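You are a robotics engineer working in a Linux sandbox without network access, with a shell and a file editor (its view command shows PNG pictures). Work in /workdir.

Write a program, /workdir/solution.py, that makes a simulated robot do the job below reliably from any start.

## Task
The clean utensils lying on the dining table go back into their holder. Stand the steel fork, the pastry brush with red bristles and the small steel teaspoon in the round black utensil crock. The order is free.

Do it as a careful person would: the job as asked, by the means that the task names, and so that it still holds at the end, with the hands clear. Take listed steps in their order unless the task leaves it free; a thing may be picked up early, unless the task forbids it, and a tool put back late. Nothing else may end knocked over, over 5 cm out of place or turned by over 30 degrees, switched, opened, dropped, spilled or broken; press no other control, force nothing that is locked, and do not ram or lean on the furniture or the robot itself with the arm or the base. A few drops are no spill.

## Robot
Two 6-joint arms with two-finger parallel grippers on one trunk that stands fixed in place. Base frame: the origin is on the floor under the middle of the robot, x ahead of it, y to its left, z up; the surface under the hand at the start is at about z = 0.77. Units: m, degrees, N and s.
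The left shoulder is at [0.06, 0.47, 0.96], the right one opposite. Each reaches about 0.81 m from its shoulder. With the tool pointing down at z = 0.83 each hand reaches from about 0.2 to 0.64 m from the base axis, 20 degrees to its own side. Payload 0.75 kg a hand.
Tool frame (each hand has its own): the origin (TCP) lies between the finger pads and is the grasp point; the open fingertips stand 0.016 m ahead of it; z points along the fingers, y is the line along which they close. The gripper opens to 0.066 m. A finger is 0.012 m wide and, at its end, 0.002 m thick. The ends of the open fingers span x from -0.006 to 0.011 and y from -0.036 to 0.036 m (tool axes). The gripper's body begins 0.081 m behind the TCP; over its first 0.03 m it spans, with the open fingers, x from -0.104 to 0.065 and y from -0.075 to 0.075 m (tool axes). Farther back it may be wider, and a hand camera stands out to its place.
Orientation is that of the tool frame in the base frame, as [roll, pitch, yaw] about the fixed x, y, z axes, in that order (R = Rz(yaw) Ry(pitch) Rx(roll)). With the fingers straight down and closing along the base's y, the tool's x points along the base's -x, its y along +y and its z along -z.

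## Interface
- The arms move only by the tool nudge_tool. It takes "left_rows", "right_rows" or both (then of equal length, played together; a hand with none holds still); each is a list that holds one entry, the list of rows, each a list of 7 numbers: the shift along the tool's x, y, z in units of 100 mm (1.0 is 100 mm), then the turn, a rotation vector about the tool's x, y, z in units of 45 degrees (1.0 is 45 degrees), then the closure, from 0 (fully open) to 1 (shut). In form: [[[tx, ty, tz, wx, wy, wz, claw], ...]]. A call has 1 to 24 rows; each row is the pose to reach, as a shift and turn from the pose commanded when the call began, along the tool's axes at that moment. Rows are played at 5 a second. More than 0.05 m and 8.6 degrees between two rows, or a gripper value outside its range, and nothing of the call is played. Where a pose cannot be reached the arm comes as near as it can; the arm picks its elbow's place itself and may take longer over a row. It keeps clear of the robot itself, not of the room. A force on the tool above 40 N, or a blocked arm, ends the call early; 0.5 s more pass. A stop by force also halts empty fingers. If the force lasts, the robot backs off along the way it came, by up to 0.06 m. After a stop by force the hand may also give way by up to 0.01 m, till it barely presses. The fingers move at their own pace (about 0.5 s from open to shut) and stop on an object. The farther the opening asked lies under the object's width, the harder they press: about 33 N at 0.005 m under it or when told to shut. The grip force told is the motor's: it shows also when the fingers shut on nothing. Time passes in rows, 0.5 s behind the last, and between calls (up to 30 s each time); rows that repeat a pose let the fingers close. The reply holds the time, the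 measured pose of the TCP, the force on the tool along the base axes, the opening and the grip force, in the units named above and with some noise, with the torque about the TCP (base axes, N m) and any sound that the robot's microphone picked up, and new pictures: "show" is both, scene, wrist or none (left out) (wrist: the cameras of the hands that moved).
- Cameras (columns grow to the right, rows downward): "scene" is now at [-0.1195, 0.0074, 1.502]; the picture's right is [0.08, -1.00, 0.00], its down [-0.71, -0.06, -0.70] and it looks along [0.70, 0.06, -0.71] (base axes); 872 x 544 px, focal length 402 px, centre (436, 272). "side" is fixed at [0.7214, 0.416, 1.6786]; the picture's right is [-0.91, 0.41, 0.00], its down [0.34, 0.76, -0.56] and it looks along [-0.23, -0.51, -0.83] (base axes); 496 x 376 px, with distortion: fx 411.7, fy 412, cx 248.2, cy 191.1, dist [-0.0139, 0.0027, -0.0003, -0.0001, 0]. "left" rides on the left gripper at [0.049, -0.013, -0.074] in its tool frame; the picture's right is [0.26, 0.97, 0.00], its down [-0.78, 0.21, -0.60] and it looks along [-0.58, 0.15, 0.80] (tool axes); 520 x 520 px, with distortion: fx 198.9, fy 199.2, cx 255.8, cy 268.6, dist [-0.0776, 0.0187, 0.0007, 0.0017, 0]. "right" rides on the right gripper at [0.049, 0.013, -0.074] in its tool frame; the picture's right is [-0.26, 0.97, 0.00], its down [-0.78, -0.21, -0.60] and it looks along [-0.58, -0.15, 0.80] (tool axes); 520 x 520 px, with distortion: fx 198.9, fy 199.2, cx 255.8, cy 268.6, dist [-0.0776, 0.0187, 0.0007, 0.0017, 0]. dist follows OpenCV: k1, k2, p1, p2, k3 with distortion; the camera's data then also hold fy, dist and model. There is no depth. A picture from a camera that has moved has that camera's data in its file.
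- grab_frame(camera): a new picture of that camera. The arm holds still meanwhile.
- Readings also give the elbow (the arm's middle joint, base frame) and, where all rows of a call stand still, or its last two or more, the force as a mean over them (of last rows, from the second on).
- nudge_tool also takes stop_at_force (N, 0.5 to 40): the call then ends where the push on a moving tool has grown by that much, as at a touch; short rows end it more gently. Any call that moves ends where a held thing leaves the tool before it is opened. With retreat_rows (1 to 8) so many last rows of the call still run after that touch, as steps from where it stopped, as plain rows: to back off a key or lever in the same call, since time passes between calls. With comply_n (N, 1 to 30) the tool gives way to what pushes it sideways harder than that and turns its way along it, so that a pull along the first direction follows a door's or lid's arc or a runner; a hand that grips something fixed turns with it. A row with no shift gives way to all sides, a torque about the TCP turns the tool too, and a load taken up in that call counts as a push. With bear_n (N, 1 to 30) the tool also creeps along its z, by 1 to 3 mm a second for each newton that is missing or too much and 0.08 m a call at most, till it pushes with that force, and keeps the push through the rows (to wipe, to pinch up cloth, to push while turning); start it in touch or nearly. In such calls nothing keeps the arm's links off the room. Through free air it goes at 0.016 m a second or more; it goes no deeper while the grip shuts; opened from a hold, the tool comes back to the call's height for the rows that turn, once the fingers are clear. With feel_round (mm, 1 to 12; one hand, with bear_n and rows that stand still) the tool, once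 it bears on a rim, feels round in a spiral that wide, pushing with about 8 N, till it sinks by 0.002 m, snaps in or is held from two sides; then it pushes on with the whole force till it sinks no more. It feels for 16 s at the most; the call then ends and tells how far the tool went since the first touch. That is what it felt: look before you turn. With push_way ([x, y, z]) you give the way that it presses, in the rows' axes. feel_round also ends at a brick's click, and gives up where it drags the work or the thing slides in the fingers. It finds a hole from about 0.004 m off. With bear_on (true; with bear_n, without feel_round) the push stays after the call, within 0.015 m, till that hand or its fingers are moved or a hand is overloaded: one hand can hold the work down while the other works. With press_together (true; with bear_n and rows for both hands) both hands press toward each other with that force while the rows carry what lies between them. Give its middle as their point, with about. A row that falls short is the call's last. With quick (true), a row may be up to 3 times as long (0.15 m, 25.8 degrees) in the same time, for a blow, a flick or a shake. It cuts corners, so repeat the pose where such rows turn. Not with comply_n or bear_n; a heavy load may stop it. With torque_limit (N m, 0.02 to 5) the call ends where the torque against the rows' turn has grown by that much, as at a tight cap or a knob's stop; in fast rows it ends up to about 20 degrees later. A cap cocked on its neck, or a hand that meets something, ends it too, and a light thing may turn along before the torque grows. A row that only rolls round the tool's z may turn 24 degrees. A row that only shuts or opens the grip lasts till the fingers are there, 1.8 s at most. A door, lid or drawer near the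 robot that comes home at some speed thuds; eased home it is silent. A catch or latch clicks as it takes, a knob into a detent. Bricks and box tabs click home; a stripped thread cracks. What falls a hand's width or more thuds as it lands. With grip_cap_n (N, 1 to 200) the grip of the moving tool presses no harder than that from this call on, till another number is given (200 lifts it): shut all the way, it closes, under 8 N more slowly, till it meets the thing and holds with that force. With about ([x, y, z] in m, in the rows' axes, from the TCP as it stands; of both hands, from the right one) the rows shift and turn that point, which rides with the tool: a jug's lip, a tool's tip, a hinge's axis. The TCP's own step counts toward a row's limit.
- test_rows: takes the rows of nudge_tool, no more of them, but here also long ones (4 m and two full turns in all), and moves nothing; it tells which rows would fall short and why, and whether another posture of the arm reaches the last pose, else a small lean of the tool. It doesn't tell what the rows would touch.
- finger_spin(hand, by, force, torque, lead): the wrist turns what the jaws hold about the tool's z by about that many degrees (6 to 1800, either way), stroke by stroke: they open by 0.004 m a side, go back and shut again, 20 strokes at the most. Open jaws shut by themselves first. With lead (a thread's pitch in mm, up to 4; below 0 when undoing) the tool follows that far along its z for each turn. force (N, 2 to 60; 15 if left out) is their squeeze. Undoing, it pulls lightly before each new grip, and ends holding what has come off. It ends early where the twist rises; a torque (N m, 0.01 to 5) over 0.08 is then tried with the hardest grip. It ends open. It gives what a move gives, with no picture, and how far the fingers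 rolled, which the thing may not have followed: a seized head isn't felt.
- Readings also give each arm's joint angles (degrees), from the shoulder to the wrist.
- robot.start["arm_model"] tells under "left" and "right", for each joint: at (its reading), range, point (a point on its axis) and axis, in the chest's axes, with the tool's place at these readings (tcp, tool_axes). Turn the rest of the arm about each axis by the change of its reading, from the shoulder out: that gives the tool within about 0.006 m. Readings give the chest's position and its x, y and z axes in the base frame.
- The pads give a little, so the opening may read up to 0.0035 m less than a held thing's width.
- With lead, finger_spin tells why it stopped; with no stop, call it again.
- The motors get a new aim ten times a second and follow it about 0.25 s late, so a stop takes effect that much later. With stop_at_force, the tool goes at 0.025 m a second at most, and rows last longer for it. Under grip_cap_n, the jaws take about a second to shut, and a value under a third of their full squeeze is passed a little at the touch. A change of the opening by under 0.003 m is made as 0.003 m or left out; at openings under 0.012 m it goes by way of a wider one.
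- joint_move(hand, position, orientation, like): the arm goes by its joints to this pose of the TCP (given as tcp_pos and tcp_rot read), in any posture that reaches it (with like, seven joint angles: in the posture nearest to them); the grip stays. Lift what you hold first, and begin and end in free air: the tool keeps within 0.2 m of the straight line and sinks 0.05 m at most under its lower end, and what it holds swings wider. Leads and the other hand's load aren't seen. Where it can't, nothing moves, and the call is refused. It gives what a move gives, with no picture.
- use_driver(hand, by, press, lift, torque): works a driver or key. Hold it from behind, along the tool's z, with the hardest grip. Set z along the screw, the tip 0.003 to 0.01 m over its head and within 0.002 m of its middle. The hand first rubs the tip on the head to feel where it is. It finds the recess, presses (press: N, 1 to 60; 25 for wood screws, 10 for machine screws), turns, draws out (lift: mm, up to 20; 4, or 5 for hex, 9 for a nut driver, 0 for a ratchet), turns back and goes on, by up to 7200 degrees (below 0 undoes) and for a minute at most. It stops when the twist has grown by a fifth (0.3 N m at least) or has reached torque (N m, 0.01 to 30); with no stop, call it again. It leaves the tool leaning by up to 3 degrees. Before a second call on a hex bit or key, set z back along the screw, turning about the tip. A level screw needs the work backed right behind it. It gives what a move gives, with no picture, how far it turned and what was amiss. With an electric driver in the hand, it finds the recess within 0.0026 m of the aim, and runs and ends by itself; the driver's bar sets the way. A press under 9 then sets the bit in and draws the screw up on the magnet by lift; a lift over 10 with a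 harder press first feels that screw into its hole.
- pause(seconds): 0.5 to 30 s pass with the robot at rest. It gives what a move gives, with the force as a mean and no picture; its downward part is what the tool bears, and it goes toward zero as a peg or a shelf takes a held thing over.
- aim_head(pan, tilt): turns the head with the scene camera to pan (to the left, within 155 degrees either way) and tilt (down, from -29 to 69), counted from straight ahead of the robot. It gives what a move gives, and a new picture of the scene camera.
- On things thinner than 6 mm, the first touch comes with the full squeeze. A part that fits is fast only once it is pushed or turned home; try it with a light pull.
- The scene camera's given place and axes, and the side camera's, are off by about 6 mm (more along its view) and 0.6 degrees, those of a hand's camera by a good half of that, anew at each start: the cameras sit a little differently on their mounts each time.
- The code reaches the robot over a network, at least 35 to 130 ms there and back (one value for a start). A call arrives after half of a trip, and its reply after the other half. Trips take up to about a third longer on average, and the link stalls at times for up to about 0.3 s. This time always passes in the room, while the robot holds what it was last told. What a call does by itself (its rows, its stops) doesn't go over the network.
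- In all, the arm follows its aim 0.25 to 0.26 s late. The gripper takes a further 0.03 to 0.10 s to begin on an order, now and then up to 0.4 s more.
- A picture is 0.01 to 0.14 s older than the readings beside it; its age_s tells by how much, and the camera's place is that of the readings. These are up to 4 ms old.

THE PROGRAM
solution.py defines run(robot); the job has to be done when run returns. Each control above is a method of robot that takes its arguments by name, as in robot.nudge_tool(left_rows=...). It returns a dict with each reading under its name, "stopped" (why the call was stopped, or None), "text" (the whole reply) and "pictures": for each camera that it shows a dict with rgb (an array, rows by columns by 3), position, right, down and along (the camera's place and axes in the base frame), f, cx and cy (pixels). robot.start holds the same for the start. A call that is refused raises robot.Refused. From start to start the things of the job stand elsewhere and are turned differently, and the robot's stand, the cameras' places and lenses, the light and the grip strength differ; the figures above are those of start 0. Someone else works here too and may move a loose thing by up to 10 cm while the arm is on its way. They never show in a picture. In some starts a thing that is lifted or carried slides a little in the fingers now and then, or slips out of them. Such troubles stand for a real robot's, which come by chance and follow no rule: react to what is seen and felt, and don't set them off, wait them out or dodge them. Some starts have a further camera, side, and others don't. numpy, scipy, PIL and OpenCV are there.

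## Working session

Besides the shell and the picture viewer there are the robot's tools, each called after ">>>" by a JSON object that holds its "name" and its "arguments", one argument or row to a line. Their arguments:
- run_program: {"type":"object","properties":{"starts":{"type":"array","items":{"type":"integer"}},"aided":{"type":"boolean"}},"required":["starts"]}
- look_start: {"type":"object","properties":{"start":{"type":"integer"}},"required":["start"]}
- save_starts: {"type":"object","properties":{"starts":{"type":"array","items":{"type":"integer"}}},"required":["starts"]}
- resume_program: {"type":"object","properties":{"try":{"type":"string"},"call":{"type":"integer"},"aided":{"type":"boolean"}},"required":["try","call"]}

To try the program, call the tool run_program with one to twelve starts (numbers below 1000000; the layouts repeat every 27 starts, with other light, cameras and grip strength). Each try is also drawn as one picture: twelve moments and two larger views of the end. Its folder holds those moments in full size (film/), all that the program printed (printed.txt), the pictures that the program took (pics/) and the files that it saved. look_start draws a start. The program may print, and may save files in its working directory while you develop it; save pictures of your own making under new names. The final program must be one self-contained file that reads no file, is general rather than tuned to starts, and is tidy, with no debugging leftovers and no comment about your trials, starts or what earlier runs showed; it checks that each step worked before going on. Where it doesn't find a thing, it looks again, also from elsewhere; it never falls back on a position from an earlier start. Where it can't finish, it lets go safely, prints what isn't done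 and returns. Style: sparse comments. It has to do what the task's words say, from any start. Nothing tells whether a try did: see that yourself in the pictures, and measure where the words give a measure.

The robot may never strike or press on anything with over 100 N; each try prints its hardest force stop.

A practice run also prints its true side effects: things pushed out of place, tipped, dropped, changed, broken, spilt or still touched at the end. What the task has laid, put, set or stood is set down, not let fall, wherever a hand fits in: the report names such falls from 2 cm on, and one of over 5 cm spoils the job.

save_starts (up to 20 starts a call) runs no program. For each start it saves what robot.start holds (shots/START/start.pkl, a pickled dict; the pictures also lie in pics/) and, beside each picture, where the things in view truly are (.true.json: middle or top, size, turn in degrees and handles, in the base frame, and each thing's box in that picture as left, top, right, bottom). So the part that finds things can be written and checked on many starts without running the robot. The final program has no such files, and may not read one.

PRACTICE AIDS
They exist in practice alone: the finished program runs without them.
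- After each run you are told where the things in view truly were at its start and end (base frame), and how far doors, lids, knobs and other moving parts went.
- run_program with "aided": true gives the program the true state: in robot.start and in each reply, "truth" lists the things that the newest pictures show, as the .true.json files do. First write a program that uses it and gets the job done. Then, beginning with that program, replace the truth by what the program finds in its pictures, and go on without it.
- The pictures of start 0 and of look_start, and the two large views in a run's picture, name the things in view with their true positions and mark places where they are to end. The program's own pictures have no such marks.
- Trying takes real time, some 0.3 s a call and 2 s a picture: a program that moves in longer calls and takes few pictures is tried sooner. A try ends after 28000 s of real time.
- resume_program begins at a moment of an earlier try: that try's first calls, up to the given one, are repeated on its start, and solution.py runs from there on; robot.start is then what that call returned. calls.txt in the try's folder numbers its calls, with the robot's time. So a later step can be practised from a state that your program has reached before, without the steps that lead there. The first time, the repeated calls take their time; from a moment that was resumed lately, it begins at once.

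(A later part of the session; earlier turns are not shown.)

```bash
cd /workdir; cat dev/explib.py; cat dev/explib2.py; cat dev/e5.py; cat summ.py; python3 summ.py
```

```text
import pickle, time
LOG = []


def read_pose(r, hand):
    return np.array(r[hand + "_tcp_pos"]), Rot.from_euler("xyz", r[hand + "_tcp_rot"], degrees=True).as_matrix()


class Bot:
    def __init__(self, robot):
        self.robot = robot
        self.last = robot.start
        self.cmd = {h: read_pose(robot.start, h) for h in SIDE}
        self.claw = {h: 0.0 for h in SIDE}

    def q(self, hand):
        return np.radians(np.delete(self.last[hand + "_joint angles"], 2))

    def note(self, tag, r, hands):
        self.last = r
        for h in hands:
            p, R = read_pose(r, h)
            pc, Rc = self.cmd[h]
            print(tag, h, "t", r["clock"], "p", p, "err mm", np.round((p - pc) * 1000, 1), "rot err", np.round(np.degrees(Rot.from_matrix(R @ Rc.T).as_rotvec()), 1),
                  "F", r[h + "_wrist_force"], "T", r[h + "_torque"], "w", r[h + "_width"], "g", r[h + "_grip_force"], "q", r[h + "_joint angles"], "\n   STOP" if r["stopped"] else "", r["stopped"] or "", r.get("sound", ""))
        LOG.append((tag, {k: v for k, v in r.items() if k != "pictures"}, dict(self.cmd)))
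        pickle.dump(LOG, open("log.pkl", "wb"))

    def play(self, tag, paths, **kw):
        n = max(len(v) for v in paths.values())
        for i in range(0, n, 24):
            args = {}
            for h, path in paths.items():
                p0, R0 = self.cmd[h]
                part = [path[min(j, len(path) - 1)] for j in range(i, min(n, i + 24))]
                args[h + "_rows"] = [[[*map(float, R0.T @ (p - p0) * 10), *map(float, Rot.from_matrix(R0.T @ R).as_rotvec() / (np.pi / 4)), self.claw[h]] for p, R in part]]
                self.cmd[h] = part[-1]
            r = self.robot.nudge_tool(**args, **kw)
            self.note(tag, r, paths)
            if r["stopped"]:
                for h in paths:
                    self.cmd[h] = read_pose(r, h)
                break
        return r

    def line(self, hand, p, R, step=0.03, turn=7.0, start=None):
        p0, R0 = start or self.cmd[hand]
        v = Rot.from_matrix(R0.T @ R).as_rotvec()
        n = int(max(np.linalg.norm(p - p0) / step, np.degrees(np.linalg.norm(v)) / turn)) + 1
        return [(p0 + (p - p0) * k / n, R0 @ Rot.from_rotvec(v * k / n).as_matrix()) for k in range(1, n + 1)]

    def joints(self, hand, p, R, step=0.035, turn=7.0):
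        q0 = min(ik(hand, *self.cmd[hand]), key=lambda q: np.abs(q - self.q(hand)).max())
        q1 = min(ik(hand, np.array(p), R), key=lambda q: np.abs(q - q0).max())
        fine = [fk(hand, q0 + (q1 - q0) * t) for t in np.linspace(0, 1, 400)]
        out, at = [], fine[0]
        for f in fine:
            if np.linalg.norm(f[0] - at[0]) > step or np.degrees(Rot.from_matrix(at[1].T @ f[1]).magnitude()) > turn:
                out.append(f)
                at = f
        return out + [fine[-1]]

    def snap(self, *cams):
        for c in cams:
            r = self.robot.grab_frame(camera=c)
            LOG.append(("snap " + c, {k: v for k, v in r.items() if k != "pictures"}, dict(self.cmd)))
        pickle.dump(LOG, open("log.pkl", "wb"))
        return r


def aim(az, tilt, roll=0.0):
    return rz(np.radians(az)) @ ry(np.pi - np.radians(tilt)) @ rz(np.radians(roll))


def truth(r):
    t = r["truth"]
    t = t["things"] if isinstance(t, dict) else t
    return {x["name"]: x for x in t}
Z = np.array([0, 0, 1.0])
TIP = np.array([0.0, 0, 0.014])


def near_ik(hand, p, R, q):
    s = ik(hand, p, R)
    return min(s, key=lambda x: np.abs(x - q).max()) if s else None


def lag(q, way):
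    reach = 0.3 * np.sin(q[1] + 0.2) + 0.3 * np.sin(q[1] + q[2])
    band = np.array([0.3, 0.5 + 1.8 * reach, 0.75, 0.8, 0.55, 0.6])
    mid = np.array([0, 2.4 * reach, -0.2, 0, 0.3, 0])
    return np.radians(mid - way * band)


def goto(b, tag, hand, p, R, tries=2, tol=0.002, **kw):
    for k in range(tries):
        q = b.q(hand)
        qt = near_ik(hand, p, R, q)
        qc = near_ik(hand, *b.cmd[hand], q)
        d = qt - q
        qn = np.where(np.abs(d) > np.radians(0.15), qt - lag(qt, np.sign(d)), qc) if k == 0 else np.where(np.abs(d) > np.radians(0.15), np.where(d * way > 0, qc + d, qt - lag(qt, np.sign(d))), qc)
        way = np.where(np.abs(d) > np.radians(0.15), np.sign(d), way if k else 0)
        pc, Rc = fk(hand, qn)
        far = np.abs(d).max() > np.radians(25)
        b.play(tag, {hand: (b.joints(hand, pc, Rc) if far else b.line(hand, pc, Rc, step=0.02)) + [(pc, Rc)]}, **kw)
        e = read_pose(b.last, hand)[0] - p
        print("    off", np.round(e * 1000, 1), "dq", np.round(np.degrees(d), 1), "lag", np.round(np.degrees(b.q(hand) - qn), 2))
        if np.linalg.norm(e) < tol:
            break


def grasp_R(u, alpha, side):
    a = np.radians(alpha)
    z = np.sin(a) * u - np.cos(a) * Z
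    x = side * (np.cos(a) * u + np.sin(a) * Z)
    return np.column_stack([x, np.cross(z, x), z])


def state(b, hand, name):
    r = b.snap("side", hand)
    t = truth(r).get(name)
    print("   STATE", name, t)
    return t


def touch(b, hand, mode=0):
    if mode == 1:
        p, R = b.cmd[hand]
        r = b.play("bear", {hand: [(p, R)] * 12}, bear_n=1.0, push_way=list(map(float, R.T @ -Z)))
        print(r["text"].split("head pan")[1])
        b.cmd[hand] = read_pose(r, hand)
        return
    z0 = read_pose(b.last, hand)[0][2]
    pm, Rm = read_pose(b.last, hand)
    drop = max(0.004, (pm + Rm @ TIP)[2] - 0.772)
    for k in range(14):
        p, R = b.cmd[hand]
        b.play("touch", {hand: b.line(hand, p - Z * drop, R, step=0.006)})
        z = read_pose(b.last, hand)[0][2]
        if z0 - z < 0.001 and k > 0:
            break
        z0, drop = z, 0.004
    p, R = read_pose(b.last, hand)
    b.play("ease", {hand: b.line(hand, p + Z * 0.002, R)})


def grip(b, hand, claw, **kw):
    b.claw[hand] = claw
    return b.play("grip", {hand: [b.cmd[hand]] * 3}, **kw)


def pick(b, hand, name, t, alpha, side, inset, end=-1, dyaw=0, mode=0):
    u = -end * rz(np.radians(t["yaw"]))[:, 0]
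    g = np.array(t["centre"]) - u * (t["size"][0] / 2 - inset)
    g[2] = 0.772
    R = grasp_R(rz(np.radians(dyaw)) @ u, alpha, side)
    p = g - R @ TIP
    print("IK", [np.round(np.degrees(q)) for q in ik(hand, p, R)])
    b.claw[hand] = 0.5
    goto(b, "above", hand, p + Z * 0.10, R, 1)
    b.snap(hand)
    goto(b, "hover", hand, p + Z * 0.04, R, 1)
    b.snap(hand)
    goto(b, "hover", hand, p + Z * 0.02, R, 1)
    touch(b, hand, mode)
    b.snap(hand)
    grip(b, hand, 1.0)
    state(b, hand, name)
    goto(b, "lift", hand, p + Z * 0.06, R, 1)
    state(b, hand, name)
    return p, R
def run(robot):
    b = Bot(robot)
    b.claw["right"] = 1.0
    c = np.array(truth(robot.start)["utensil crock"]["centre"])
    az = np.degrees(np.arctan2(c[1] + 0.47, c[0] - 0.06))
    u = rz(np.radians(az))[:, 0]
    p, R = np.array([0.45, -0.30, 1.1]), aim(az, 47)
    r = robot.joint_move(hand="right", position=list(p), orientation=list(Rot.from_matrix(R).as_euler("xyz", degrees=True)))
    b.cmd["right"] = (p, R)
    b.note("jm", r, ["right"])
    grip(b, "right", 1.0, grip_cap_n=2)
    grip(b, "right", 1.0, grip_cap_n=200)
    state(b, "right", "teaspoon")
    def at(e, z, th):
        R = aim(az, th)
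        p = c + e * u
        p[2] = z
        return p - R @ TIP, R
    goto(b, "over", "right", *at(-0.04, 1.09, 60), 1)
    state(b, "right", "teaspoon")
    goto(b, "in", "right", *at(-0.015, 1.0, 48), 1)
    state(b, "right", "teaspoon")
    goto(b, "in", "right", *at(0.0, 0.95, 41), 1)
    goto(b, "in", "right", *at(0.0, 0.923, 40), 2)
    state(b, "right", "teaspoon")
    b.snap("scene")
    grip(b, "right", 0.7)
    state(b, "right", "teaspoon")
    goto(b, "out", "right", *at(-0.03, 1.0, 48), 1)
    robot.pause(seconds=10)
    goto(b, "out", "right", *at(-0.1, 1.1, 30), 1)
    state(b, "right", "teaspoon")
import pickle, json, glob, sys
for i in range(40):
    s=pickle.load(open(f'shots/{i}/start.pkl','rb'))
    T={}
    for f in glob.glob(f'shots/{i}/pics/*.true.json'):
        for t in json.load(open(f))['things']: T[t['name']]=t
    print(i, list(s['pictures']), s['head pan, tilt'], s['pictures']['scene']['position'], s['pictures']['scene']['f'], s['left_tcp_pos'], s['right_tcp_pos'])
    for n in sorted(T):
        t=T[n]; print('    ',n,t['centre'],t['size'],t['yaw'],t['tilt'],t['foot_top_z'])
0 ['scene', 'right', 'left', 'side'] [4.8, 45.2] [-0.1195  0.0074  1.502 ] 401.6 [0.2651, 0.119, 1.1516] [0.3129, -0.1664, 1.1268]
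     fork [0.585, -0.17, 0.772] [0.18, 0.027, 0.005] -93.0 0 [0.77, 0.775]
     pastry brush [0.493, 0.031, 0.776] [0.206, 0.036, 0.011] 8.0 0 [0.77, 0.781]
     teaspoon [0.548, 0.199, 0.772] [0.13, 0.02, 0.005] 177.0 0 [0.77, 0.775]
     utensil crock [0.749, -0.179, 0.855] [0.15, 0.15, 0.17] 138.0 0 [0.77, 0.94]
1 ['scene', 'right', 'left', 'side'] [-12.1, 38.4] [-0.1184 -0.0189  1.5149] 412.8 [0.2805, 0.0755, 1.1255] [0.2676, -0.1125, 1.1503]
     fork [0.458, -0.103, 0.772] [0.18, 0.027, 0.005] 177.0 0 [0.77, 0.775]
     pastry brush [0.618, 0.058, 0.776] [0.206, 0.036, 0.011] -180.0 0 [0.77, 0.781]
     teaspoon [0.563, 0.194, 0.772] [0.13, 0.02, 0.005] 0.0 0 [0.77, 0.775]
     utensil crock [0.695, -0.258, 0.855] [0.15, 0.15, 0.17] 123.0 0 [0.77, 0.94]
2 ['scene', 'right', 'left', 'side'] [-7.5, 39.8] [-0.1181 -0.0117  1.5129] 421.9 [0.2636, 0.122, 1.1554] [0.269, -0.109, 1.1506]
     fork [0.503, -0.083, 0.772] [0.18, 0.027, 0.005] 159.0 0 [0.77, 0.775]
     pastry brush [0.622, 0.093, 0.776] [0.206, 0.036, 0.011] 38.0 0 [0.77, 0.781]
     teaspoon [0.43, 0.147, 0.772] [0.13, 0.02, 0.005] 123.0 0 [0.77, 0.775]
     utensil crock [0.772, -0.229, 0.855] [0.15, 0.15, 0.17] 94.0 0 [0.77, 0.94]
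3 ['scene', 'right', 'left', 'side'] [2.4, 46.5] [-0.123   0.0036  1.5026] 420.5 [0.3093, 0.1724, 1.1268] [0.2611, -0.1249, 1.1269]
     fork [0.617, -0.044, 0.772] [0.18, 0.027, 0.005] -154.0 0 [0.77, 0.775]
     pastry brush [0.488, 0.145, 0.776] [0.206, 0.036, 0.011] -37.0 0 [0.77, 0.781]
     teaspoon [0.576, 0.291, 0.772] [0.13, 0.02, 0.005] -2.0 0 [0.77, 0.775]
     utensil crock [0.647, -0.264, 0.855] [0.15, 0.15, 0.17] 171.0 0 [0.77, 0.94]
4 ['scene', 'right', 'left', 'side'] [5.0, 47.5] [-0.1241  0.0072  1.5012] 371.0 [0.2743, 0.0952, 1.1261] [0.2579, -0.1315, 1.1267]
     fork [0.379, -0.147, 0.772] [0.18, 0.027, 0.005] -148.0 0 [0.77, 0.775]
     pastry brush [0.406, 0.087, 0.776] [0.206, 0.036, 0.011] 167.0 0 [0.77, 0.781]
     teaspoon [0.434, 0.233, 0.772] [0.13, 0.02, 0.005] 73.0 0 [0.77, 0.775]
     utensil crock [0.609, -0.21, 0.855] [0.15, 0.15, 0.17] -169.0 0 [0.77, 0.94]
5 ['scene', 'right', 'left', 'side'] [-2.3, 38.8] [-0.1168 -0.0036  1.5143] 415.8 [0.3063, 0.1788, 1.1266] [0.2838, -0.0628, 1.1255]
     fork [0.639, 0.117, 0.772] [0.18, 0.027, 0.005] -152.0 0 [0.77, 0.775]
     pastry brush [0.434, 0.228, 0.776] [0.206, 0.036, 0.011] 75.0 0 [0.77, 0.781]
     teaspoon [0.657, 0.367, 0.772] [0.13, 0.02, 0.005] -102.0 0 [0.77, 0.775]
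     utensil crock [0.595, -0.196, 0.855] [0.15, 0.15, 0.17] 104.0 0 [0.77, 0.94]
6 ['scene', 'right', 'left', 'side'] [9.2, 39.6] [-0.1183  0.0144  1.5131] 411.3 [0.2685, 0.111, 1.1269] [0.2602, -0.1275, 1.1264]
     fork [0.415, -0.026, 0.772] [0.18, 0.027, 0.005] 86.0 0 [0.77, 0.775]
     pastry brush [0.621, 0.066, 0.776] [0.206, 0.036, 0.011] 160.0 0 [0.77, 0.781]
     teaspoon [0.658, 0.212, 0.772] [0.13, 0.02, 0.005] -67.0 0 [0.77, 0.775]
     utensil crock [0.723, -0.258, 0.855] [0.15, 0.15, 0.17] -31.0 0 [0.77, 0.94]
7 ['scene', 'right', 'left', 'side'] [-1.0, 44.7] [-1.2130e-01 -1.4000e-03  1.5054e+00] 380.5 [0.2793, 0.0804, 1.1256] [0.2596, -0.1306, 1.1552]
     fork [0.47, -0.109, 0.772] [0.18, 0.027, 0.005] -25.0 0 [0.77, 0.775]
     pastry brush [0.551, 0.009, 0.776] [0.206, 0.036, 0.011] 176.0 0 [0.77, 0.781]
     teaspoon [0.501, 0.113, 0.772] [0.13, 0.02, 0.005] 125.0 0 [0.77, 0.775]
     utensil crock [0.617, -0.31, 0.855] [0.15, 0.15, 0.17] -102.0 0 [0.77, 0.94]
8 ['scene', 'right', 'left', 'side'] [18.5, 43.3] [-0.1246  0.0276  1.5075] 418.6 [0.2693, 0.1084, 1.1264] [0.2823, -0.0681, 1.1258]
     fork [0.457, -0.088, 0.772] [0.18, 0.027, 0.005] 96.0 0 [0.77, 0.775]
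     pastry brush [0.551, 0.075, 0.776] [0.206, 0.036, 0.011] -96.0 0 [0.77, 0.781]
     teaspoon [0.579, 0.228, 0.772] [0.13, 0.02, 0.005] -16.0 0 [0.77, 0.775]
     utensil crock [0.69, -0.077, 0.855] [0.15, 0.15, 0.17] -67.0 0 [0.77, 0.94]
9 ['scene', 'right', 'left', 'side'] [9.1, 50.2] [-0.1275  0.0129  1.4974] 451.6 [0.2429, 0.6671, 1.1185] [0.273, -0.0984, 1.1264]
     fork [0.43, -0.036, 0.772] [0.18, 0.027, 0.005] 16.0 0 [0.77, 0.775]
     pastry brush [0.505, 0.102, 0.776] [0.206, 0.036, 0.011] 8.0 0 [0.77, 0.781]
     teaspoon [0.617, 0.299, 0.772] [0.13, 0.02, 0.005] -56.0 0 [0.77, 0.775]
     utensil crock [0.696, -0.192, 0.855] [0.15, 0.15, 0.17] -139.0 0 [0.77, 0.94]
10 ['scene', 'right', 'left', 'side'] [12.5, 44.9] [-0.1236  0.0186  1.505 ] 373.3 [0.3104, 0.1712, 1.1261] [0.2688, -0.11, 1.1263]
     fork [0.437, -0.064, 0.772] [0.18, 0.027, 0.005] 10.0 0 [0.77, 0.775]
     pastry brush [0.558, 0.084, 0.776] [0.206, 0.036, 0.011] 64.0 0 [0.77, 0.781]
     teaspoon [0.479, 0.272, 0.772] [0.13, 0.02, 0.005] 56.0 0 [0.77, 0.775]
     utensil crock [0.529, -0.232, 0.855] [0.15, 0.15, 0.17] -11.0 0 [0.77, 0.94]
11 ['scene', 'right', 'left', 'side'] [-10.6, 57.8] [-0.136  -0.0132  1.4871] 359.2 [0.2698, 0.1069, 1.1266] [0.2632, -0.1212, 1.1267]
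     fork [0.46, -0.017, 0.772] [0.18, 0.027, 0.005] 177.0 0 [0.77, 0.775]
     pastry brush [0.442, 0.055, 0.776] [0.206, 0.036, 0.011] -2.0 0 [0.77, 0.781]
     teaspoon [0.409, 0.139, 0.772] [0.13, 0.02, 0.005] -172.0 0 [0.77, 0.775]
     utensil crock [0.457, -0.147, 0.855] [0.15, 0.15, 0.17] -90.0 0 [0.77, 0.94]
12 ['scene', 'right', 'left', 'side'] [19.6, 53.9] [-0.1348  0.0257  1.4924] 450.7 [0.2975, 0.1929, 1.1492] [0.2824, -0.0656, 1.1251]
     fork [0.41, 0.118, 0.772] [0.18, 0.027, 0.005] -176.0 0 [0.77, 0.775]
     pastry brush [0.49, 0.214, 0.776] [0.206, 0.036, 0.011] -27.0 0 [0.77, 0.781]
     teaspoon [0.686, 0.251, 0.772] [0.13, 0.02, 0.005] 55.0 0 [0.77, 0.775]
     utensil crock [0.613, -0.056, 0.855] [0.15, 0.15, 0.17] 168.0 0 [0.77, 0.94]
13 ['scene', 'right', 'left', 'side'] [-8.0, 45.1] [-0.1225 -0.012   1.5048] 411.6 [0.2742, 0.0955, 1.126] [0.2653, -0.1166, 1.1271]
     fork [0.608, -0.063, 0.772] [0.18, 0.027, 0.005] -153.0 0 [0.77, 0.775]
     pastry brush [0.648, 0.107, 0.776] [0.206, 0.036, 0.011] -161.0 0 [0.77, 0.781]
     teaspoon [0.545, 0.216, 0.772] [0.13, 0.02, 0.005] 21.0 0 [0.77, 0.775]
     utensil crock [0.594, -0.265, 0.855] [0.15, 0.15, 0.17] 123.0 0 [0.77, 0.94]
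14 ['scene', 'right', 'left', 'side'] [-19.7, 53.5] [-0.1344 -0.0259  1.4928] 393.7 [0.2834, 0.0641, 1.1258] [0.2884, -0.2057, 1.127]
     fork [0.594, -0.153, 0.772] [0.18, 0.027, 0.005] 16.0 0 [0.77, 0.775]
     pastry brush [0.433, -0.031, 0.776] [0.206, 0.036, 0.011] -32.0 0 [0.77, 0.781]
     teaspoon [0.528, 0.146, 0.772] [0.13, 0.02, 0.005] -173.0 0 [0.77, 0.775]
     utensil crock [0.587, -0.323, 0.855] [0.15, 0.15, 0.17] 159.0 0 [0.77, 0.94]
15 ['scene', 'right', 'left', 'side'] [-28.5, 46.5] [-0.1331 -0.0401  1.5026] 372.7 [0.2804, 0.0755, 1.1261] [0.275, -0.2236, 1.1696]
     fork [0.43, -0.151, 0.772] [0.18, 0.027, 0.005] -89.0 0 [0.77, 0.775]
     pastry brush [0.609, -0.041, 0.776] [0.206, 0.036, 0.011] 177.0 0 [0.77, 0.781]
     teaspoon [0.539, 0.095, 0.772] [0.13, 0.02, 0.005] 86.0 0 [0.77, 0.775]
     utensil crock [0.516, -0.356, 0.855] [0.15, 0.15, 0.17] 89.0 0 [0.77, 0.94]
16 ['scene', 'right', 'left', 'side'] [8.6, 40.7] [-0.119   0.0134  1.5115] 444.5 [0.3129, 0.1669, 1.1268] [0.2848, -0.0566, 1.1252]
     fork [0.453, 0.068, 0.772] [0.18, 0.027, 0.005] 69.0 0 [0.77, 0.775]
     pastry brush [0.678, 0.135, 0.776] [0.206, 0.036, 0.011] 156.0 0 [0.77, 0.781]
     teaspoon [0.486, 0.235, 0.772] [0.13, 0.02, 0.005] 1.0 0 [0.77, 0.775]
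     utensil crock [0.741, -0.221, 0.855] [0.15, 0.15, 0.17] 22.0 0 [0.77, 0.94]
17 ['scene', 'right', 'left', 'side'] [-0.4, 39.4] [-1.1710e-01 -6.0000e-04  1.5135e+00] 382.1 [0.2251, 0.6821, 1.1206] [0.2757, -0.0903, 1.1261]
     fork [0.473, 0.013, 0.772] [0.18, 0.027, 0.005] 67.0 0 [0.77, 0.775]
     pastry brush [0.476, 0.15, 0.776] [0.206, 0.036, 0.011] 172.0 0 [0.77, 0.781]
     teaspoon [0.708, 0.308, 0.772] [0.13, 0.02, 0.005] 71.0 0 [0.77, 0.775]
     utensil crock [0.657, -0.135, 0.855] [0.15, 0.15, 0.17] 13.0 0 [0.77, 0.94]
18 ['scene', 'right', 'left', 'side'] [-16.7, 39.8] [-0.1211 -0.0256  1.5129] 397.9 [0.2841, 0.2124, 1.1642] [0.2747, -0.0932, 1.1263]
     fork [0.53, 0.076, 0.772] [0.18, 0.027, 0.005] 180.0 0 [0.77, 0.775]
     pastry brush [0.46, 0.149, 0.776] [0.206, 0.036, 0.011] 16.0 0 [0.77, 0.781]
     teaspoon [0.637, 0.18, 0.772] [0.13, 0.02, 0.005] -58.0 0 [0.77, 0.775]
     utensil crock [0.572, -0.061, 0.855] [0.15, 0.15, 0.17] -23.0 0 [0.77, 0.94]
19 ['scene', 'right', 'left', 'side'] [-6.8, 35.4] [-0.1151 -0.011   1.5199] 327.7 [0.3085, 0.174, 1.1267] [0.2764, -0.0878, 1.126]
     fork [0.459, -0.025, 0.772] [0.18, 0.027, 0.005] 121.0 0 [0.77, 0.775]
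     pastry brush [0.569, 0.127, 0.776] [0.206, 0.036, 0.011] 168.0 0 [0.77, 0.781]
     teaspoon [0.67, 0.317, 0.772] [0.13, 0.02, 0.005] -2.0 0 [0.77, 0.775]
     utensil crock [0.57, -0.283, 0.855] [0.15, 0.15, 0.17] 141.0 0 [0.77, 0.94]
20 ['scene', 'right', 'left', 'side'] [-7.3, 38.6] [-0.1172 -0.0115  1.5147] 331.1 [0.3111, 0.1703, 1.1262] [0.2806, -0.074, 1.1255]
     fork [0.611, 0.043, 0.772] [0.18, 0.027, 0.005] -172.0 0 [0.77, 0.775]
     pastry brush [0.6, 0.105, 0.776] [0.206, 0.036, 0.011] 180.0 0 [0.77, 0.781]
     teaspoon [0.486, 0.227, 0.772] [0.13, 0.02, 0.005] 156.0 0 [0.77, 0.775]
     utensil crock [0.583, -0.156, 0.855] [0.15, 0.15, 0.17] -161.0 0 [0.77, 0.94]
21 ['scene', 'right', 'left', 'side'] [-6.3, 47.1] [-0.124  -0.0091  1.5018] 446.9 [0.2766, 0.0897, 1.1253] [0.2642, -0.1208, 1.1267]
     fork [0.549, -0.08, 0.772] [0.18, 0.027, 0.005] 180.0 0 [0.77, 0.775]
     pastry brush [0.466, 0.04, 0.776] [0.206, 0.036, 0.011] 16.0 0 [0.77, 0.781]
     teaspoon [0.624, 0.259, 0.772] [0.13, 0.02, 0.005] -73.0 0 [0.77, 0.775]
     utensil crock [0.719, -0.249, 0.855] [0.15, 0.15, 0.17] -88.0 0 [0.77, 0.94]
22 ['scene', 'right', 'left', 'side'] [4.2, 46.9] [-0.1235  0.0061  1.5021] 373.1 [0.2631, 0.1233, 1.1266] [0.2688, -0.108, 1.1266]
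     fork [0.432, -0.048, 0.772] [0.18, 0.027, 0.005] 6.0 0 [0.77, 0.775]
     pastry brush [0.627, 0.108, 0.776] [0.206, 0.036, 0.011] -165.0 0 [0.77, 0.781]
     teaspoon [0.518, 0.274, 0.772] [0.13, 0.02, 0.005] -32.0 0 [0.77, 0.775]
     utensil crock [0.49, -0.186, 0.855] [0.15, 0.15, 0.17] -170.0 0 [0.77, 0.94]
23 ['scene', 'right', 'left', 'side'] [5.9, 43.2] [-0.1204  0.009   1.5077] 385.9 [0.2781, 0.0852, 1.1458] [0.2926, -0.1998, 1.1512]
     fork [0.546, -0.197, 0.772] [0.18, 0.027, 0.005] 99.0 0 [0.77, 0.775]
     pastry brush [0.491, -0.037, 0.776] [0.206, 0.036, 0.011] 177.0 0 [0.77, 0.781]
     teaspoon [0.579, 0.138, 0.772] [0.13, 0.02, 0.005] 150.0 0 [0.77, 0.775]
     utensil crock [0.744, -0.285, 0.855] [0.15, 0.15, 0.17] -43.0 0 [0.77, 0.94]
24 ['scene', 'right', 'left', 'side'] [16.2, 49.3] [-0.1287  0.0227  1.4987] 384.6 [0.3056, 0.1796, 1.1272] [0.2831, -0.0633, 1.1248]
     fork [0.649, 0.084, 0.772] [0.18, 0.027, 0.005] 74.0 0 [0.77, 0.775]
     pastry brush [0.488, 0.123, 0.776] [0.206, 0.036, 0.011] -4.0 0 [0.77, 0.781]
     teaspoon [0.533, 0.252, 0.772] [0.13, 0.02, 0.005] -152.0 0 [0.77, 0.775]
     utensil crock [0.712, -0.169, 0.855] [0.15, 0.15, 0.17] -20.0 0 [0.77, 0.94]
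25 ['scene', 'right', 'left', 'side'] [-20.6, 43.5] [-0.1259 -0.0305  1.5072] 396.2 [0.2787, 0.083, 1.1261] [0.2868, -0.2088, 1.1639]
     fork [0.484, -0.177, 0.772] [0.18, 0.027, 0.005] 10.0 0 [0.77, 0.775]
     pastry brush [0.544, -0.068, 0.776] [0.206, 0.036, 0.011] -27.0 0 [0.77, 0.781]
     teaspoon [0.563, 0.171, 0.772] [0.13, 0.02, 0.005] 76.0 0 [0.77, 0.775]
     utensil crock [0.557, -0.378, 0.855] [0.15, 0.15, 0.17] -56.0 0 [0.77, 0.94]
26 ['scene', 'right', 'left', 'side'] [-4.5, 38.9] [-0.117  -0.0072  1.5143] 350.6 [0.2577, 0.1332, 1.1268] [0.2836, -0.0622, 1.1256]
     fork [0.367, -0.051, 0.772] [0.18, 0.027, 0.005] 71.0 0 [0.77, 0.775]
     pastry brush [0.444, 0.126, 0.776] [0.206, 0.036, 0.011] -179.0 0 [0.77, 0.781]
     teaspoon [0.444, 0.283, 0.772] [0.13, 0.02, 0.005] -12.0 0 [0.77, 0.775]
     utensil crock [0.549, -0.212, 0.855] [0.15, 0.15, 0.17] 123.0 0 [0.77, 0.94]
27 ['scene', 'right', 'left', 'side'] [11.0, 48.8] [-0.1266  0.0157  1.4993] 439.6 [0.2724, 0.1016, 1.1265] [0.3093, -0.1717, 1.1268]
     fork [0.585, -0.17, 0.772] [0.18, 0.027, 0.005] -93.0 0 [0.77, 0.775]
     pastry brush [0.493, 0.031, 0.776] [0.206, 0.036, 0.011] 8.0 0 [0.77, 0.781]
     teaspoon [0.548, 0.199, 0.772] [0.13, 0.02, 0.005] 177.0 0 [0.77, 0.775]
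     utensil crock [0.749, -0.179, 0.855] [0.15, 0.15, 0.17] 138.0 0 [0.77, 0.94]
28 ['scene', 'right', 'left', 'side'] [-14.3, 49.5] [-0.1282 -0.0199  1.4984] 414.5 [0.2771, 0.0866, 1.1256] [0.2587, -0.1312, 1.1272]
     fork [0.458, -0.103, 0.772] [0.18, 0.027, 0.005] 177.0 0 [0.77, 0.775]
     pastry brush [0.618, 0.058, 0.776] [0.206, 0.036, 0.011] -180.0 0 [0.77, 0.781]
     teaspoon [0.563, 0.194, 0.772] [0.13, 0.02, 0.005] 0.0 0 [0.77, 0.775]
     utensil crock [0.695, -0.258, 0.855] [0.15, 0.15, 0.17] 123.0 0 [0.77, 0.94]
29 ['scene', 'right', 'left', 'side'] [8.8, 47.6] [-0.1249  0.0127  1.5011] 340.2 [0.2615, 0.1256, 1.127] [0.2645, -0.1203, 1.1266]
     fork [0.503, -0.083, 0.772] [0.18, 0.027, 0.005] 159.0 0 [0.77, 0.775]
     pastry brush [0.622, 0.093, 0.776] [0.206, 0.036, 0.011] 38.0 0 [0.77, 0.781]
     teaspoon [0.43, 0.147, 0.772] [0.13, 0.02, 0.005] 123.0 0 [0.77, 0.775]
     utensil crock [0.772, -0.229, 0.855] [0.15, 0.15, 0.17] 94.0 0 [0.77, 0.94]
30 ['scene', 'right', 'left', 'side'] [-3.9, 44.4] [-0.1212 -0.0058  1.5058] 344.3 [0.248, 0.6615, 1.1197] [0.2709, -0.1026, 1.1264]
     fork [0.617, -0.044, 0.772] [0.18, 0.027, 0.005] -154.0 0 [0.77, 0.775]
     pastry brush [0.488, 0.145, 0.776] [0.206, 0.036, 0.011] -37.0 0 [0.77, 0.781]
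     teaspoon [0.576, 0.291, 0.772] [0.13, 0.02, 0.005] -2.0 0 [0.77, 0.775]
     utensil crock [0.647, -0.264, 0.855] [0.15, 0.15, 0.17] 171.0 0 [0.77, 0.94]
31 ['scene', 'right', 'left', 'side'] [3.7, 48.1] [-0.1246  0.0053  1.5003] 392.3 [0.2776, 0.085, 1.1257] [0.2642, -0.118, 1.1262]
     fork [0.379, -0.147, 0.772] [0.18, 0.027, 0.005] -148.0 0 [0.77, 0.775]
     pastry brush [0.406, 0.087, 0.776] [0.206, 0.036, 0.011] 167.0 0 [0.77, 0.781]
     teaspoon [0.434, 0.233, 0.772] [0.13, 0.02, 0.005] 73.0 0 [0.77, 0.775]
     utensil crock [0.609, -0.21, 0.855] [0.15, 0.15, 0.17] -169.0 0 [0.77, 0.94]
32 ['scene', 'right', 'left', 'side'] [-6.0, 39.0] [-0.1173 -0.0095  1.5142] 450.1 [0.2705, 0.2296, 1.171] [0.3002, -0.4701, 1.1579]
     fork [0.639, 0.117, 0.772] [0.18, 0.027, 0.005] -152.0 0 [0.77, 0.775]
     pastry brush [0.434, 0.228, 0.776] [0.206, 0.036, 0.011] 75.0 0 [0.77, 0.781]
     teaspoon [0.657, 0.367, 0.772] [0.13, 0.02, 0.005] -102.0 0 [0.77, 0.775]
     utensil crock [0.595, -0.196, 0.855] [0.15, 0.15, 0.17] 104.0 0 [0.77, 0.94]
33 ['scene', 'right', 'left', 'side'] [-0.7, 39.4] [-1.1710e-01 -1.0000e-03  1.5135e+00] 451.2 [0.2564, 0.6536, 1.1195] [0.2698, -0.1063, 1.126]
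     fork [0.415, -0.026, 0.772] [0.18, 0.027, 0.005] 86.0 0 [0.77, 0.775]
     pastry brush [0.621, 0.066, 0.776] [0.206, 0.036, 0.011] 160.0 0 [0.77, 0.781]
     teaspoon [0.658, 0.212, 0.772] [0.13, 0.02, 0.005] -67.0 0 [0.77, 0.775]
     utensil crock [0.723, -0.258, 0.855] [0.15, 0.15, 0.17] -31.0 0 [0.77, 0.94]
34 ['scene', 'right', 'left', 'side'] [-16.7, 40.0] [-0.1213 -0.0257  1.5125] 375.5 [0.2809, 0.0743, 1.1254] [0.2853, -0.2104, 1.1274]
     fork [0.47, -0.109, 0.772] [0.18, 0.027, 0.005] -25.0 0 [0.77, 0.775]
     pastry brush [0.551, 0.009, 0.776] [0.206, 0.036, 0.011] 176.0 0 [0.77, 0.781]
     teaspoon [0.501, 0.113, 0.772] [0.13, 0.02, 0.005] 125.0 0 [0.77, 0.775]
     utensil crock [0.617, -0.31, 0.855] [0.15, 0.15, 0.17] -102.0 0 [0.77, 0.94]
35 ['scene', 'right', 'left', 'side'] [-9.5, 51.8] [-0.1292 -0.013   1.4951] 354.5 [0.3032, 0.1834, 1.158] [0.2782, -0.0843, 1.1256]
     fork [0.457, -0.088, 0.772] [0.18, 0.027, 0.005] 96.0 0 [0.77, 0.775]
     pastry brush [0.551, 0.075, 0.776] [0.206, 0.036, 0.011] -96.0 0 [0.77, 0.781]
     teaspoon [0.579, 0.228, 0.772] [0.13, 0.02, 0.005] -16.0 0 [0.77, 0.775]
     utensil crock [0.69, -0.077, 0.855] [0.15, 0.15, 0.17] -67.0 0 [0.77, 0.94]
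36 ['scene', 'right', 'left', 'side'] [9.9, 42.6] [-0.1209  0.0151  1.5084] 424.0 [0.2688, 0.1093, 1.1262] [0.2794, -0.079, 1.1256]
     fork [0.43, -0.036, 0.772] [0.18, 0.027, 0.005] 16.0 0 [0.77, 0.775]
     pastry brush [0.505, 0.102, 0.776] [0.206, 0.036, 0.011] 8.0 0 [0.77, 0.781]
     teaspoon [0.617, 0.299, 0.772] [0.13, 0.02, 0.005] -56.0 0 [0.77, 0.775]
     utensil crock [0.696, -0.192, 0.855] [0.15, 0.15, 0.17] -139.0 0 [0.77, 0.94]
37 ['scene', 'right', 'left', 'side'] [6.5, 54.3] [-0.1312  0.0086  1.4918] 330.4 [0.2715, 0.1031, 1.1255] [0.2804, -0.0769, 1.1257]
     fork [0.437, -0.064, 0.772] [0.18, 0.027, 0.005] 10.0 0 [0.77, 0.775]
     pastry brush [0.558, 0.084, 0.776] [0.206, 0.036, 0.011] 64.0 0 [0.77, 0.781]
     teaspoon [0.479, 0.272, 0.772] [0.13, 0.02, 0.005] 56.0 0 [0.77, 0.775]
     utensil crock [0.529, -0.232, 0.855] [0.15, 0.15, 0.17] -11.0 0 [0.77, 0.94]
38 ['scene', 'right', 'left', 'side'] [16.6, 48.5] [-0.1282  0.0235  1.4998] 335.2 [0.2661, 0.116, 1.1268] [0.2728, -0.0982, 1.1265]
     fork [0.46, -0.017, 0.772] [0.18, 0.027, 0.005] 177.0 0 [0.77, 0.775]
     pastry brush [0.442, 0.055, 0.776] [0.206, 0.036, 0.011] -2.0 0 [0.77, 0.781]
     teaspoon [0.409, 0.139, 0.772] [0.13, 0.02, 0.005] -172.0 0 [0.77, 0.775]
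     utensil crock [0.457, -0.147, 0.855] [0.15, 0.15, 0.17] -90.0 0 [0.77, 0.94]
39 ['scene', 'right', 'left', 'side'] [-4.0, 52.6] [-0.1291 -0.0054  1.494 ] 417.6 [0.3145, 0.2763, 1.1272] [0.2844, -0.0575, 1.1256]
     fork [0.41, 0.118, 0.772] [0.18, 0.027, 0.005] -176.0 0 [0.77, 0.775]
     pastry brush [0.49, 0.214, 0.776] [0.206, 0.036, 0.011] -27.0 0 [0.77, 0.781]
     teaspoon [0.686, 0.251, 0.772] [0.13, 0.02, 0.005] 55.0 0 [0.77, 0.775]
     utensil crock [0.613, -0.056, 0.855] [0.15, 0.15, 0.17] 168.0 0 [0.77, 0.94]
```

View /workdir/start0/pics/000_scene.png

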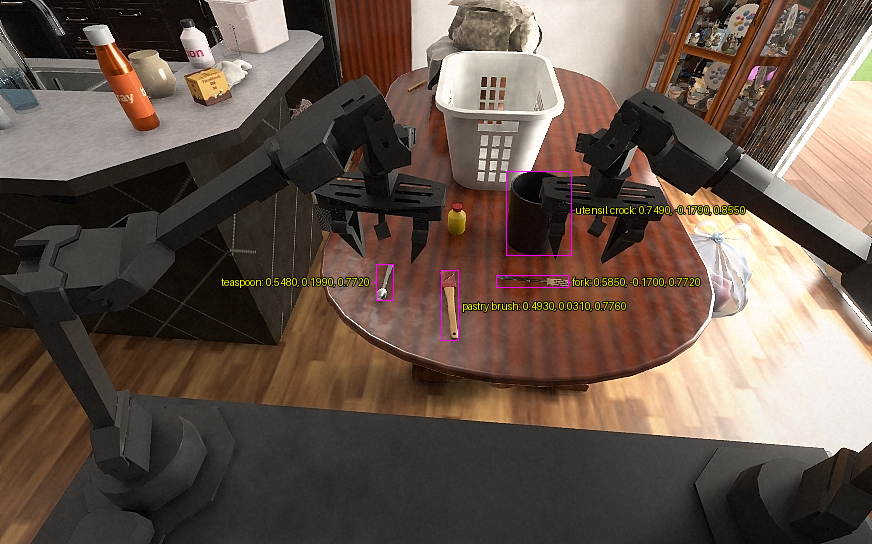

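```bash
cd /workdir; ls runs/009_start9 runs/009_start9/pics runs/008_start9/pics; cat runs/009_start9/printed.txt | cut -c1-330 | tail -50; cat shots/9/pics/000_scene.true.json | head -c 2500; echo; cat shots/9/pics/000_right.json
```

```text
runs/008_start9/pics:
059_side.json
059_side.png
060_right.json
060_right.png
062_side.json
062_side.png
063_right.json
063_right.png
065_side.json
065_side.png
066_right.json
066_right.png
068_side.json
068_side.png
069_right.json
069_right.png
072_side.json
072_side.png
073_right.json
073_right.png
075_side.json
075_side.png
076_right.json
076_right.png

runs/009_start9:
calls.txt
film
film.png
log.pkl
pics
printed.txt
solution.py

runs/009_start9/pics:
080_side.json
080_side.png
081_right.json
081_right.png
083_side.json
083_side.png
084_right.json
084_right.png
086_side.json
086_side.png
087_right.json
087_right.png
092_side.json
092_side.png
093_right.json
093_right.png
094_scene.json
094_scene.png
096_side.json
096_side.png
097_right.json
097_right.png
102_side.json
102_side.png
103_right.json
103_right.png
jm right t 77.2 p [ 0.4532 -0.2996  1.0869] err mm [  3.2   0.4 -13.1] rot err [-0.8  2.2 -0.1] F [13.4, 4.1, 4.8] T [-0.12, 0.45, 0.01] w 0.0109 g 32.7 q [23.3, -13.0, 0.0, 110.1, 0.4, 38.2, -0.4]   
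grip right t 78.4 p [ 0.4527 -0.3     1.0864] err mm [  2.7   0.  -13.6] rot err [-0.7  2.  -0.2] F [13.3, 4.9, 6.3] T [-0.15, 0.48, 0.0] w 0.0115 g 4.8 q [23.3, -13.2, 0.0, 110.4, 0.3, 38.0, -0.2]   
grip right t 79.6 p [ 0.4525 -0.2995  1.0864] err mm [  2.5   0.5 -13.6] rot err [-0.7  2.  -0.2] F [10.3, 3.1, 2.3] T [-0.15, 0.35, 0.02] w 0.0109 g 32.8 q [23.5, -13.2, 0.0, 110.4, 0.0, 38.0, 0.1]   
   STATE teaspoon {'name': 'teaspoon', 'centre': [0.467, -0.292, 1.018], 'size': [0.13, 0.02, 0.005], 'yaw': 46.0, 'tilt': 94, 'foot_top_z': [0.953, 1.084]}
over right t 82.1 p [ 0.6517 -0.2117  1.0892] err mm [  0.3   0.7 -12.5] rot err [-0.8  1.6  0. ] F [-13.0, -6.1, -2.2] T [-0.13, 0.45, 0.0] w 0.0109 g 33.0 q [23.6, 23.6, 0.0, 70.3, -0.2, 26.8, 0.1]   
    off [ 3.5  1.2 -7.8] dq [  0.1  35.5 -39.3  -0.  -11.4  -0.1] lag [ 0.08  1.09 -0.27 -0.31  1.06  0.25]
   STATE teaspoon {'name': 'teaspoon', 'centre': [0.682, -0.199, 1.028], 'size': [0.13, 0.02, 0.005], 'yaw': 28.0, 'tilt': 109, 'foot_top_z': [0.965, 1.091]}
in right t 84.2 p [ 0.6708 -0.2012  0.9992] err mm [ -2.7  -0.1 -11.6] rot err [-0.5  1.1  0.1] F [-22.4, -10.9, -4.7] T [0.23, -0.38, 0.0] w 0.0109 g 33.5 q [23.6, 35.7, 0.0, 60.7, 0.9, 36.8, -0.3]   
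    off [ -1.9   1.  -10.2] dq [  0.   11.4 -10.    0.2   9.8  -0.1] lag [ 0.08  0.47  0.94  0.1  -0.1  -0.15]
   STATE teaspoon {'name': 'teaspoon', 'centre': [0.687, -0.193, 0.932], 'size': [0.13, 0.02, 0.005], 'yaw': 45.0, 'tilt': 96, 'foot_top_z': [0.867, 0.997]}
in right t 85.8 p [ 0.6876 -0.1979  0.9499] err mm [ -2.1   0.2 -12.2] rot err [-0.4  1.3  0. ] F [-23.8, -10.0, -3.4] T [0.26, -0.29, -0.06] w 0.0109 g 32.7 q [23.6, 45.9, 0.0, 48.3, -0.7, 46.0, 0.6]   
    off [  0.   -2.2 -10.7] dq [  0.    9.2 -12.1  -0.9   8.6   0.3] lag [0.08 0.82 0.2  0.1  0.31 0.  ]
in right t 87.1 p [ 0.6854 -0.1957  0.9225] err mm [-1.1 -0.4 -4.1] rot err [-0.5  0.6 -0. ] F [8.1, 5.4, 9.1] T [-0.46, 0.62, -0.09] w 0.0109 g 33.0 q [23.6, 47.2, 0.0, 51.0, 0.5, 42.9, -0.5]   
    off [ -2.4  -0.1 -11.2] dq [ 0.   0.5  2.2  0.7 -3.  -0.6] lag [ 0.08  0.59 -0.46 -0.3   0.7   0.1 ]
in right t 88.5 p [ 0.691  -0.1958  0.9334] err mm [ -1.8   0.8 -40.3] rot err [-1.3  3.5  0.2] F [-4.0, -2.0, -9.1] T [0.23, -0.29, -0.03] w 0.0109 g 32.8 q [23.6, 47.2, 0.0, 49.5, -0.5, 42.9, 0.3]   
    off [ 3.2 -0.2 -0.3] dq [ 0.  -0.8 -0.5 -0.5  0.1  0.5] lag [ 0.08  3.57 -0.46  0.3   0.7  -0.3 ]
   STATE teaspoon {'name': 'teaspoon', 'centre': [0.701, -0.191, 0.865], 'size': [0.13, 0.02, 0.005], 'yaw': 127.0, 'tilt': 90, 'foot_top_z': [0.799, 0.93]}
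grip right t 90.1 p [ 0.6916 -0.1958  0.9352] err mm [ -1.2   0.8 -38.5] rot err [-1.2  3.4  0.3] F [11.7, 7.1, -5.4] T [-0.02, -0.17, 0.02] w 0.0198 g 0.1 q [23.5, 47.1, 0.0, 49.4, -0.3, 42.9, 0.2]   
   STATE teaspoon {'name': 'teaspoon', 'centre': [0.689, -0.162, 0.837], 'size': [0.13, 0.02, 0.005], 'yaw': -68.0, 'tilt': 90, 'foot_top_z': [0.774, 0.9]}
out right t 92.0 p [ 0.6571 -0.2078  1.001 ] err mm [  1.7   1.4 -32.8] rot err [-1.2  2.8  0.1] F [23.1, 10.5, 0.9] T [-0.23, 0.37, -0.02] w 0.0198 g 0.1 q [23.5, 31.8, 0.0, 67.3, 1.1, 33.5, -0.9]   
    off [-1.9  0.4 -8.4] dq [  0.1 -15.6  17.    0.3  -8.8  -0.2] lag [-0.02  2.9  -0.05  0.3   0.25 -0.3 ]
out right t 104.2 p [ 0.5972 -0.2401  1.1098] err mm [  4.6   1.1 -31.4] rot err [-1.3  3.   0.1] F [-2.9, -0.7, -10.4] T [0.15, -0.42, 0.04] w 0.0198 g 0.0 q [23.4, 29.7, 0.0, 42.3, -0.6, 78.4, 0.3]   
    off [-0.8 -5.2 -2.3] dq [  0.1  -1.5 -26.3  -1.1  45.3   0.9] lag [-0.12  1.96  1.88  0.2  -0.61 -0.3 ]
   STATE teaspoon {'name': 'teaspoon', 'centre': [0.689, -0.162, 0.837], 'size': [0.13, 0.02, 0.005], 'yaw': -68.0, 'tilt': 90, 'foot_top_z': [0.774, 0.9]}
{"time_s": 0.0, "things": [{"name": "teaspoon", "centre": [0.617, 0.299, 0.772], "size": [0.13, 0.02, 0.005], "yaw": -56.0, "tilt": 0, "foot_top_z": [0.77, 0.775], "box": [335, 203, 388, 224]}, {"name": "utensil crock", "centre": [0.696, -0.192, 0.855], "size": [0.15, 0.15, 0.17], "yaw": -139.0, "tilt": 0, "foot_top_z": [0.77, 0.94], "box": [546, 135, 629, 236]}, {"name": "pastry brush", "centre": [0.505, 0.102, 0.776], "size": [0.206, 0.036, 0.011], "yaw": 8.0, "tilt": 0, "foot_top_z": [0.77, 0.781], "handles": [[0.467, 0.097, 0.775]], "box": [429, 223, 446, 299]}, {"name": "fork", "centre": [0.43, -0.036, 0.772], "size": [0.18, 0.027, 0.005], "yaw": 16.0, "tilt":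 0, "foot_top_z": [0.77, 0.775], "box": [485, 262, 512, 334]}]}
{"position": [0.2256, -0.0847, 1.2016], "right": [0.2538, 0.9672, -0.0115], "down": [0.7799, -0.1977, 0.5938], "along": [0.5721, -0.1598, -0.8045], "f": 198.9, "cx": 255.8, "cy": 268.6, "fy": 199.2, "dist": [-0.0776, 0.0187, 0.0007, 0.0017, 0], "model": "radial", "age_s": 0.041}
```

```bash
cd /workdir; cat > dev/e6.py <<'EOF'
import pickle
def run(robot):
    out = {}
    for hand, y in (("left", 0.45), ("right", -0.45)):
        r = robot.joint_move(hand=hand, position=[0.27, y, 1.13], orientation=[180, 0, 180])
        print(hand, r[hand + "_tcp_pos"], r[hand + "_joint angles"], r["clock"])
    r = robot.aim_head(pan=0, tilt=47)
    print(r.keys())
    out["scene"] = r["pictures"]["scene"]
    if "side" in robot.start["pictures"]:
        out["side"] = robot.grab_frame(camera="side")["pictures"]["side"]
    pickle.dump(r["truth"], open("truth.pkl", "wb"))
EOF
cp dev/e6.py solution.py
```

```text
(no output)
```

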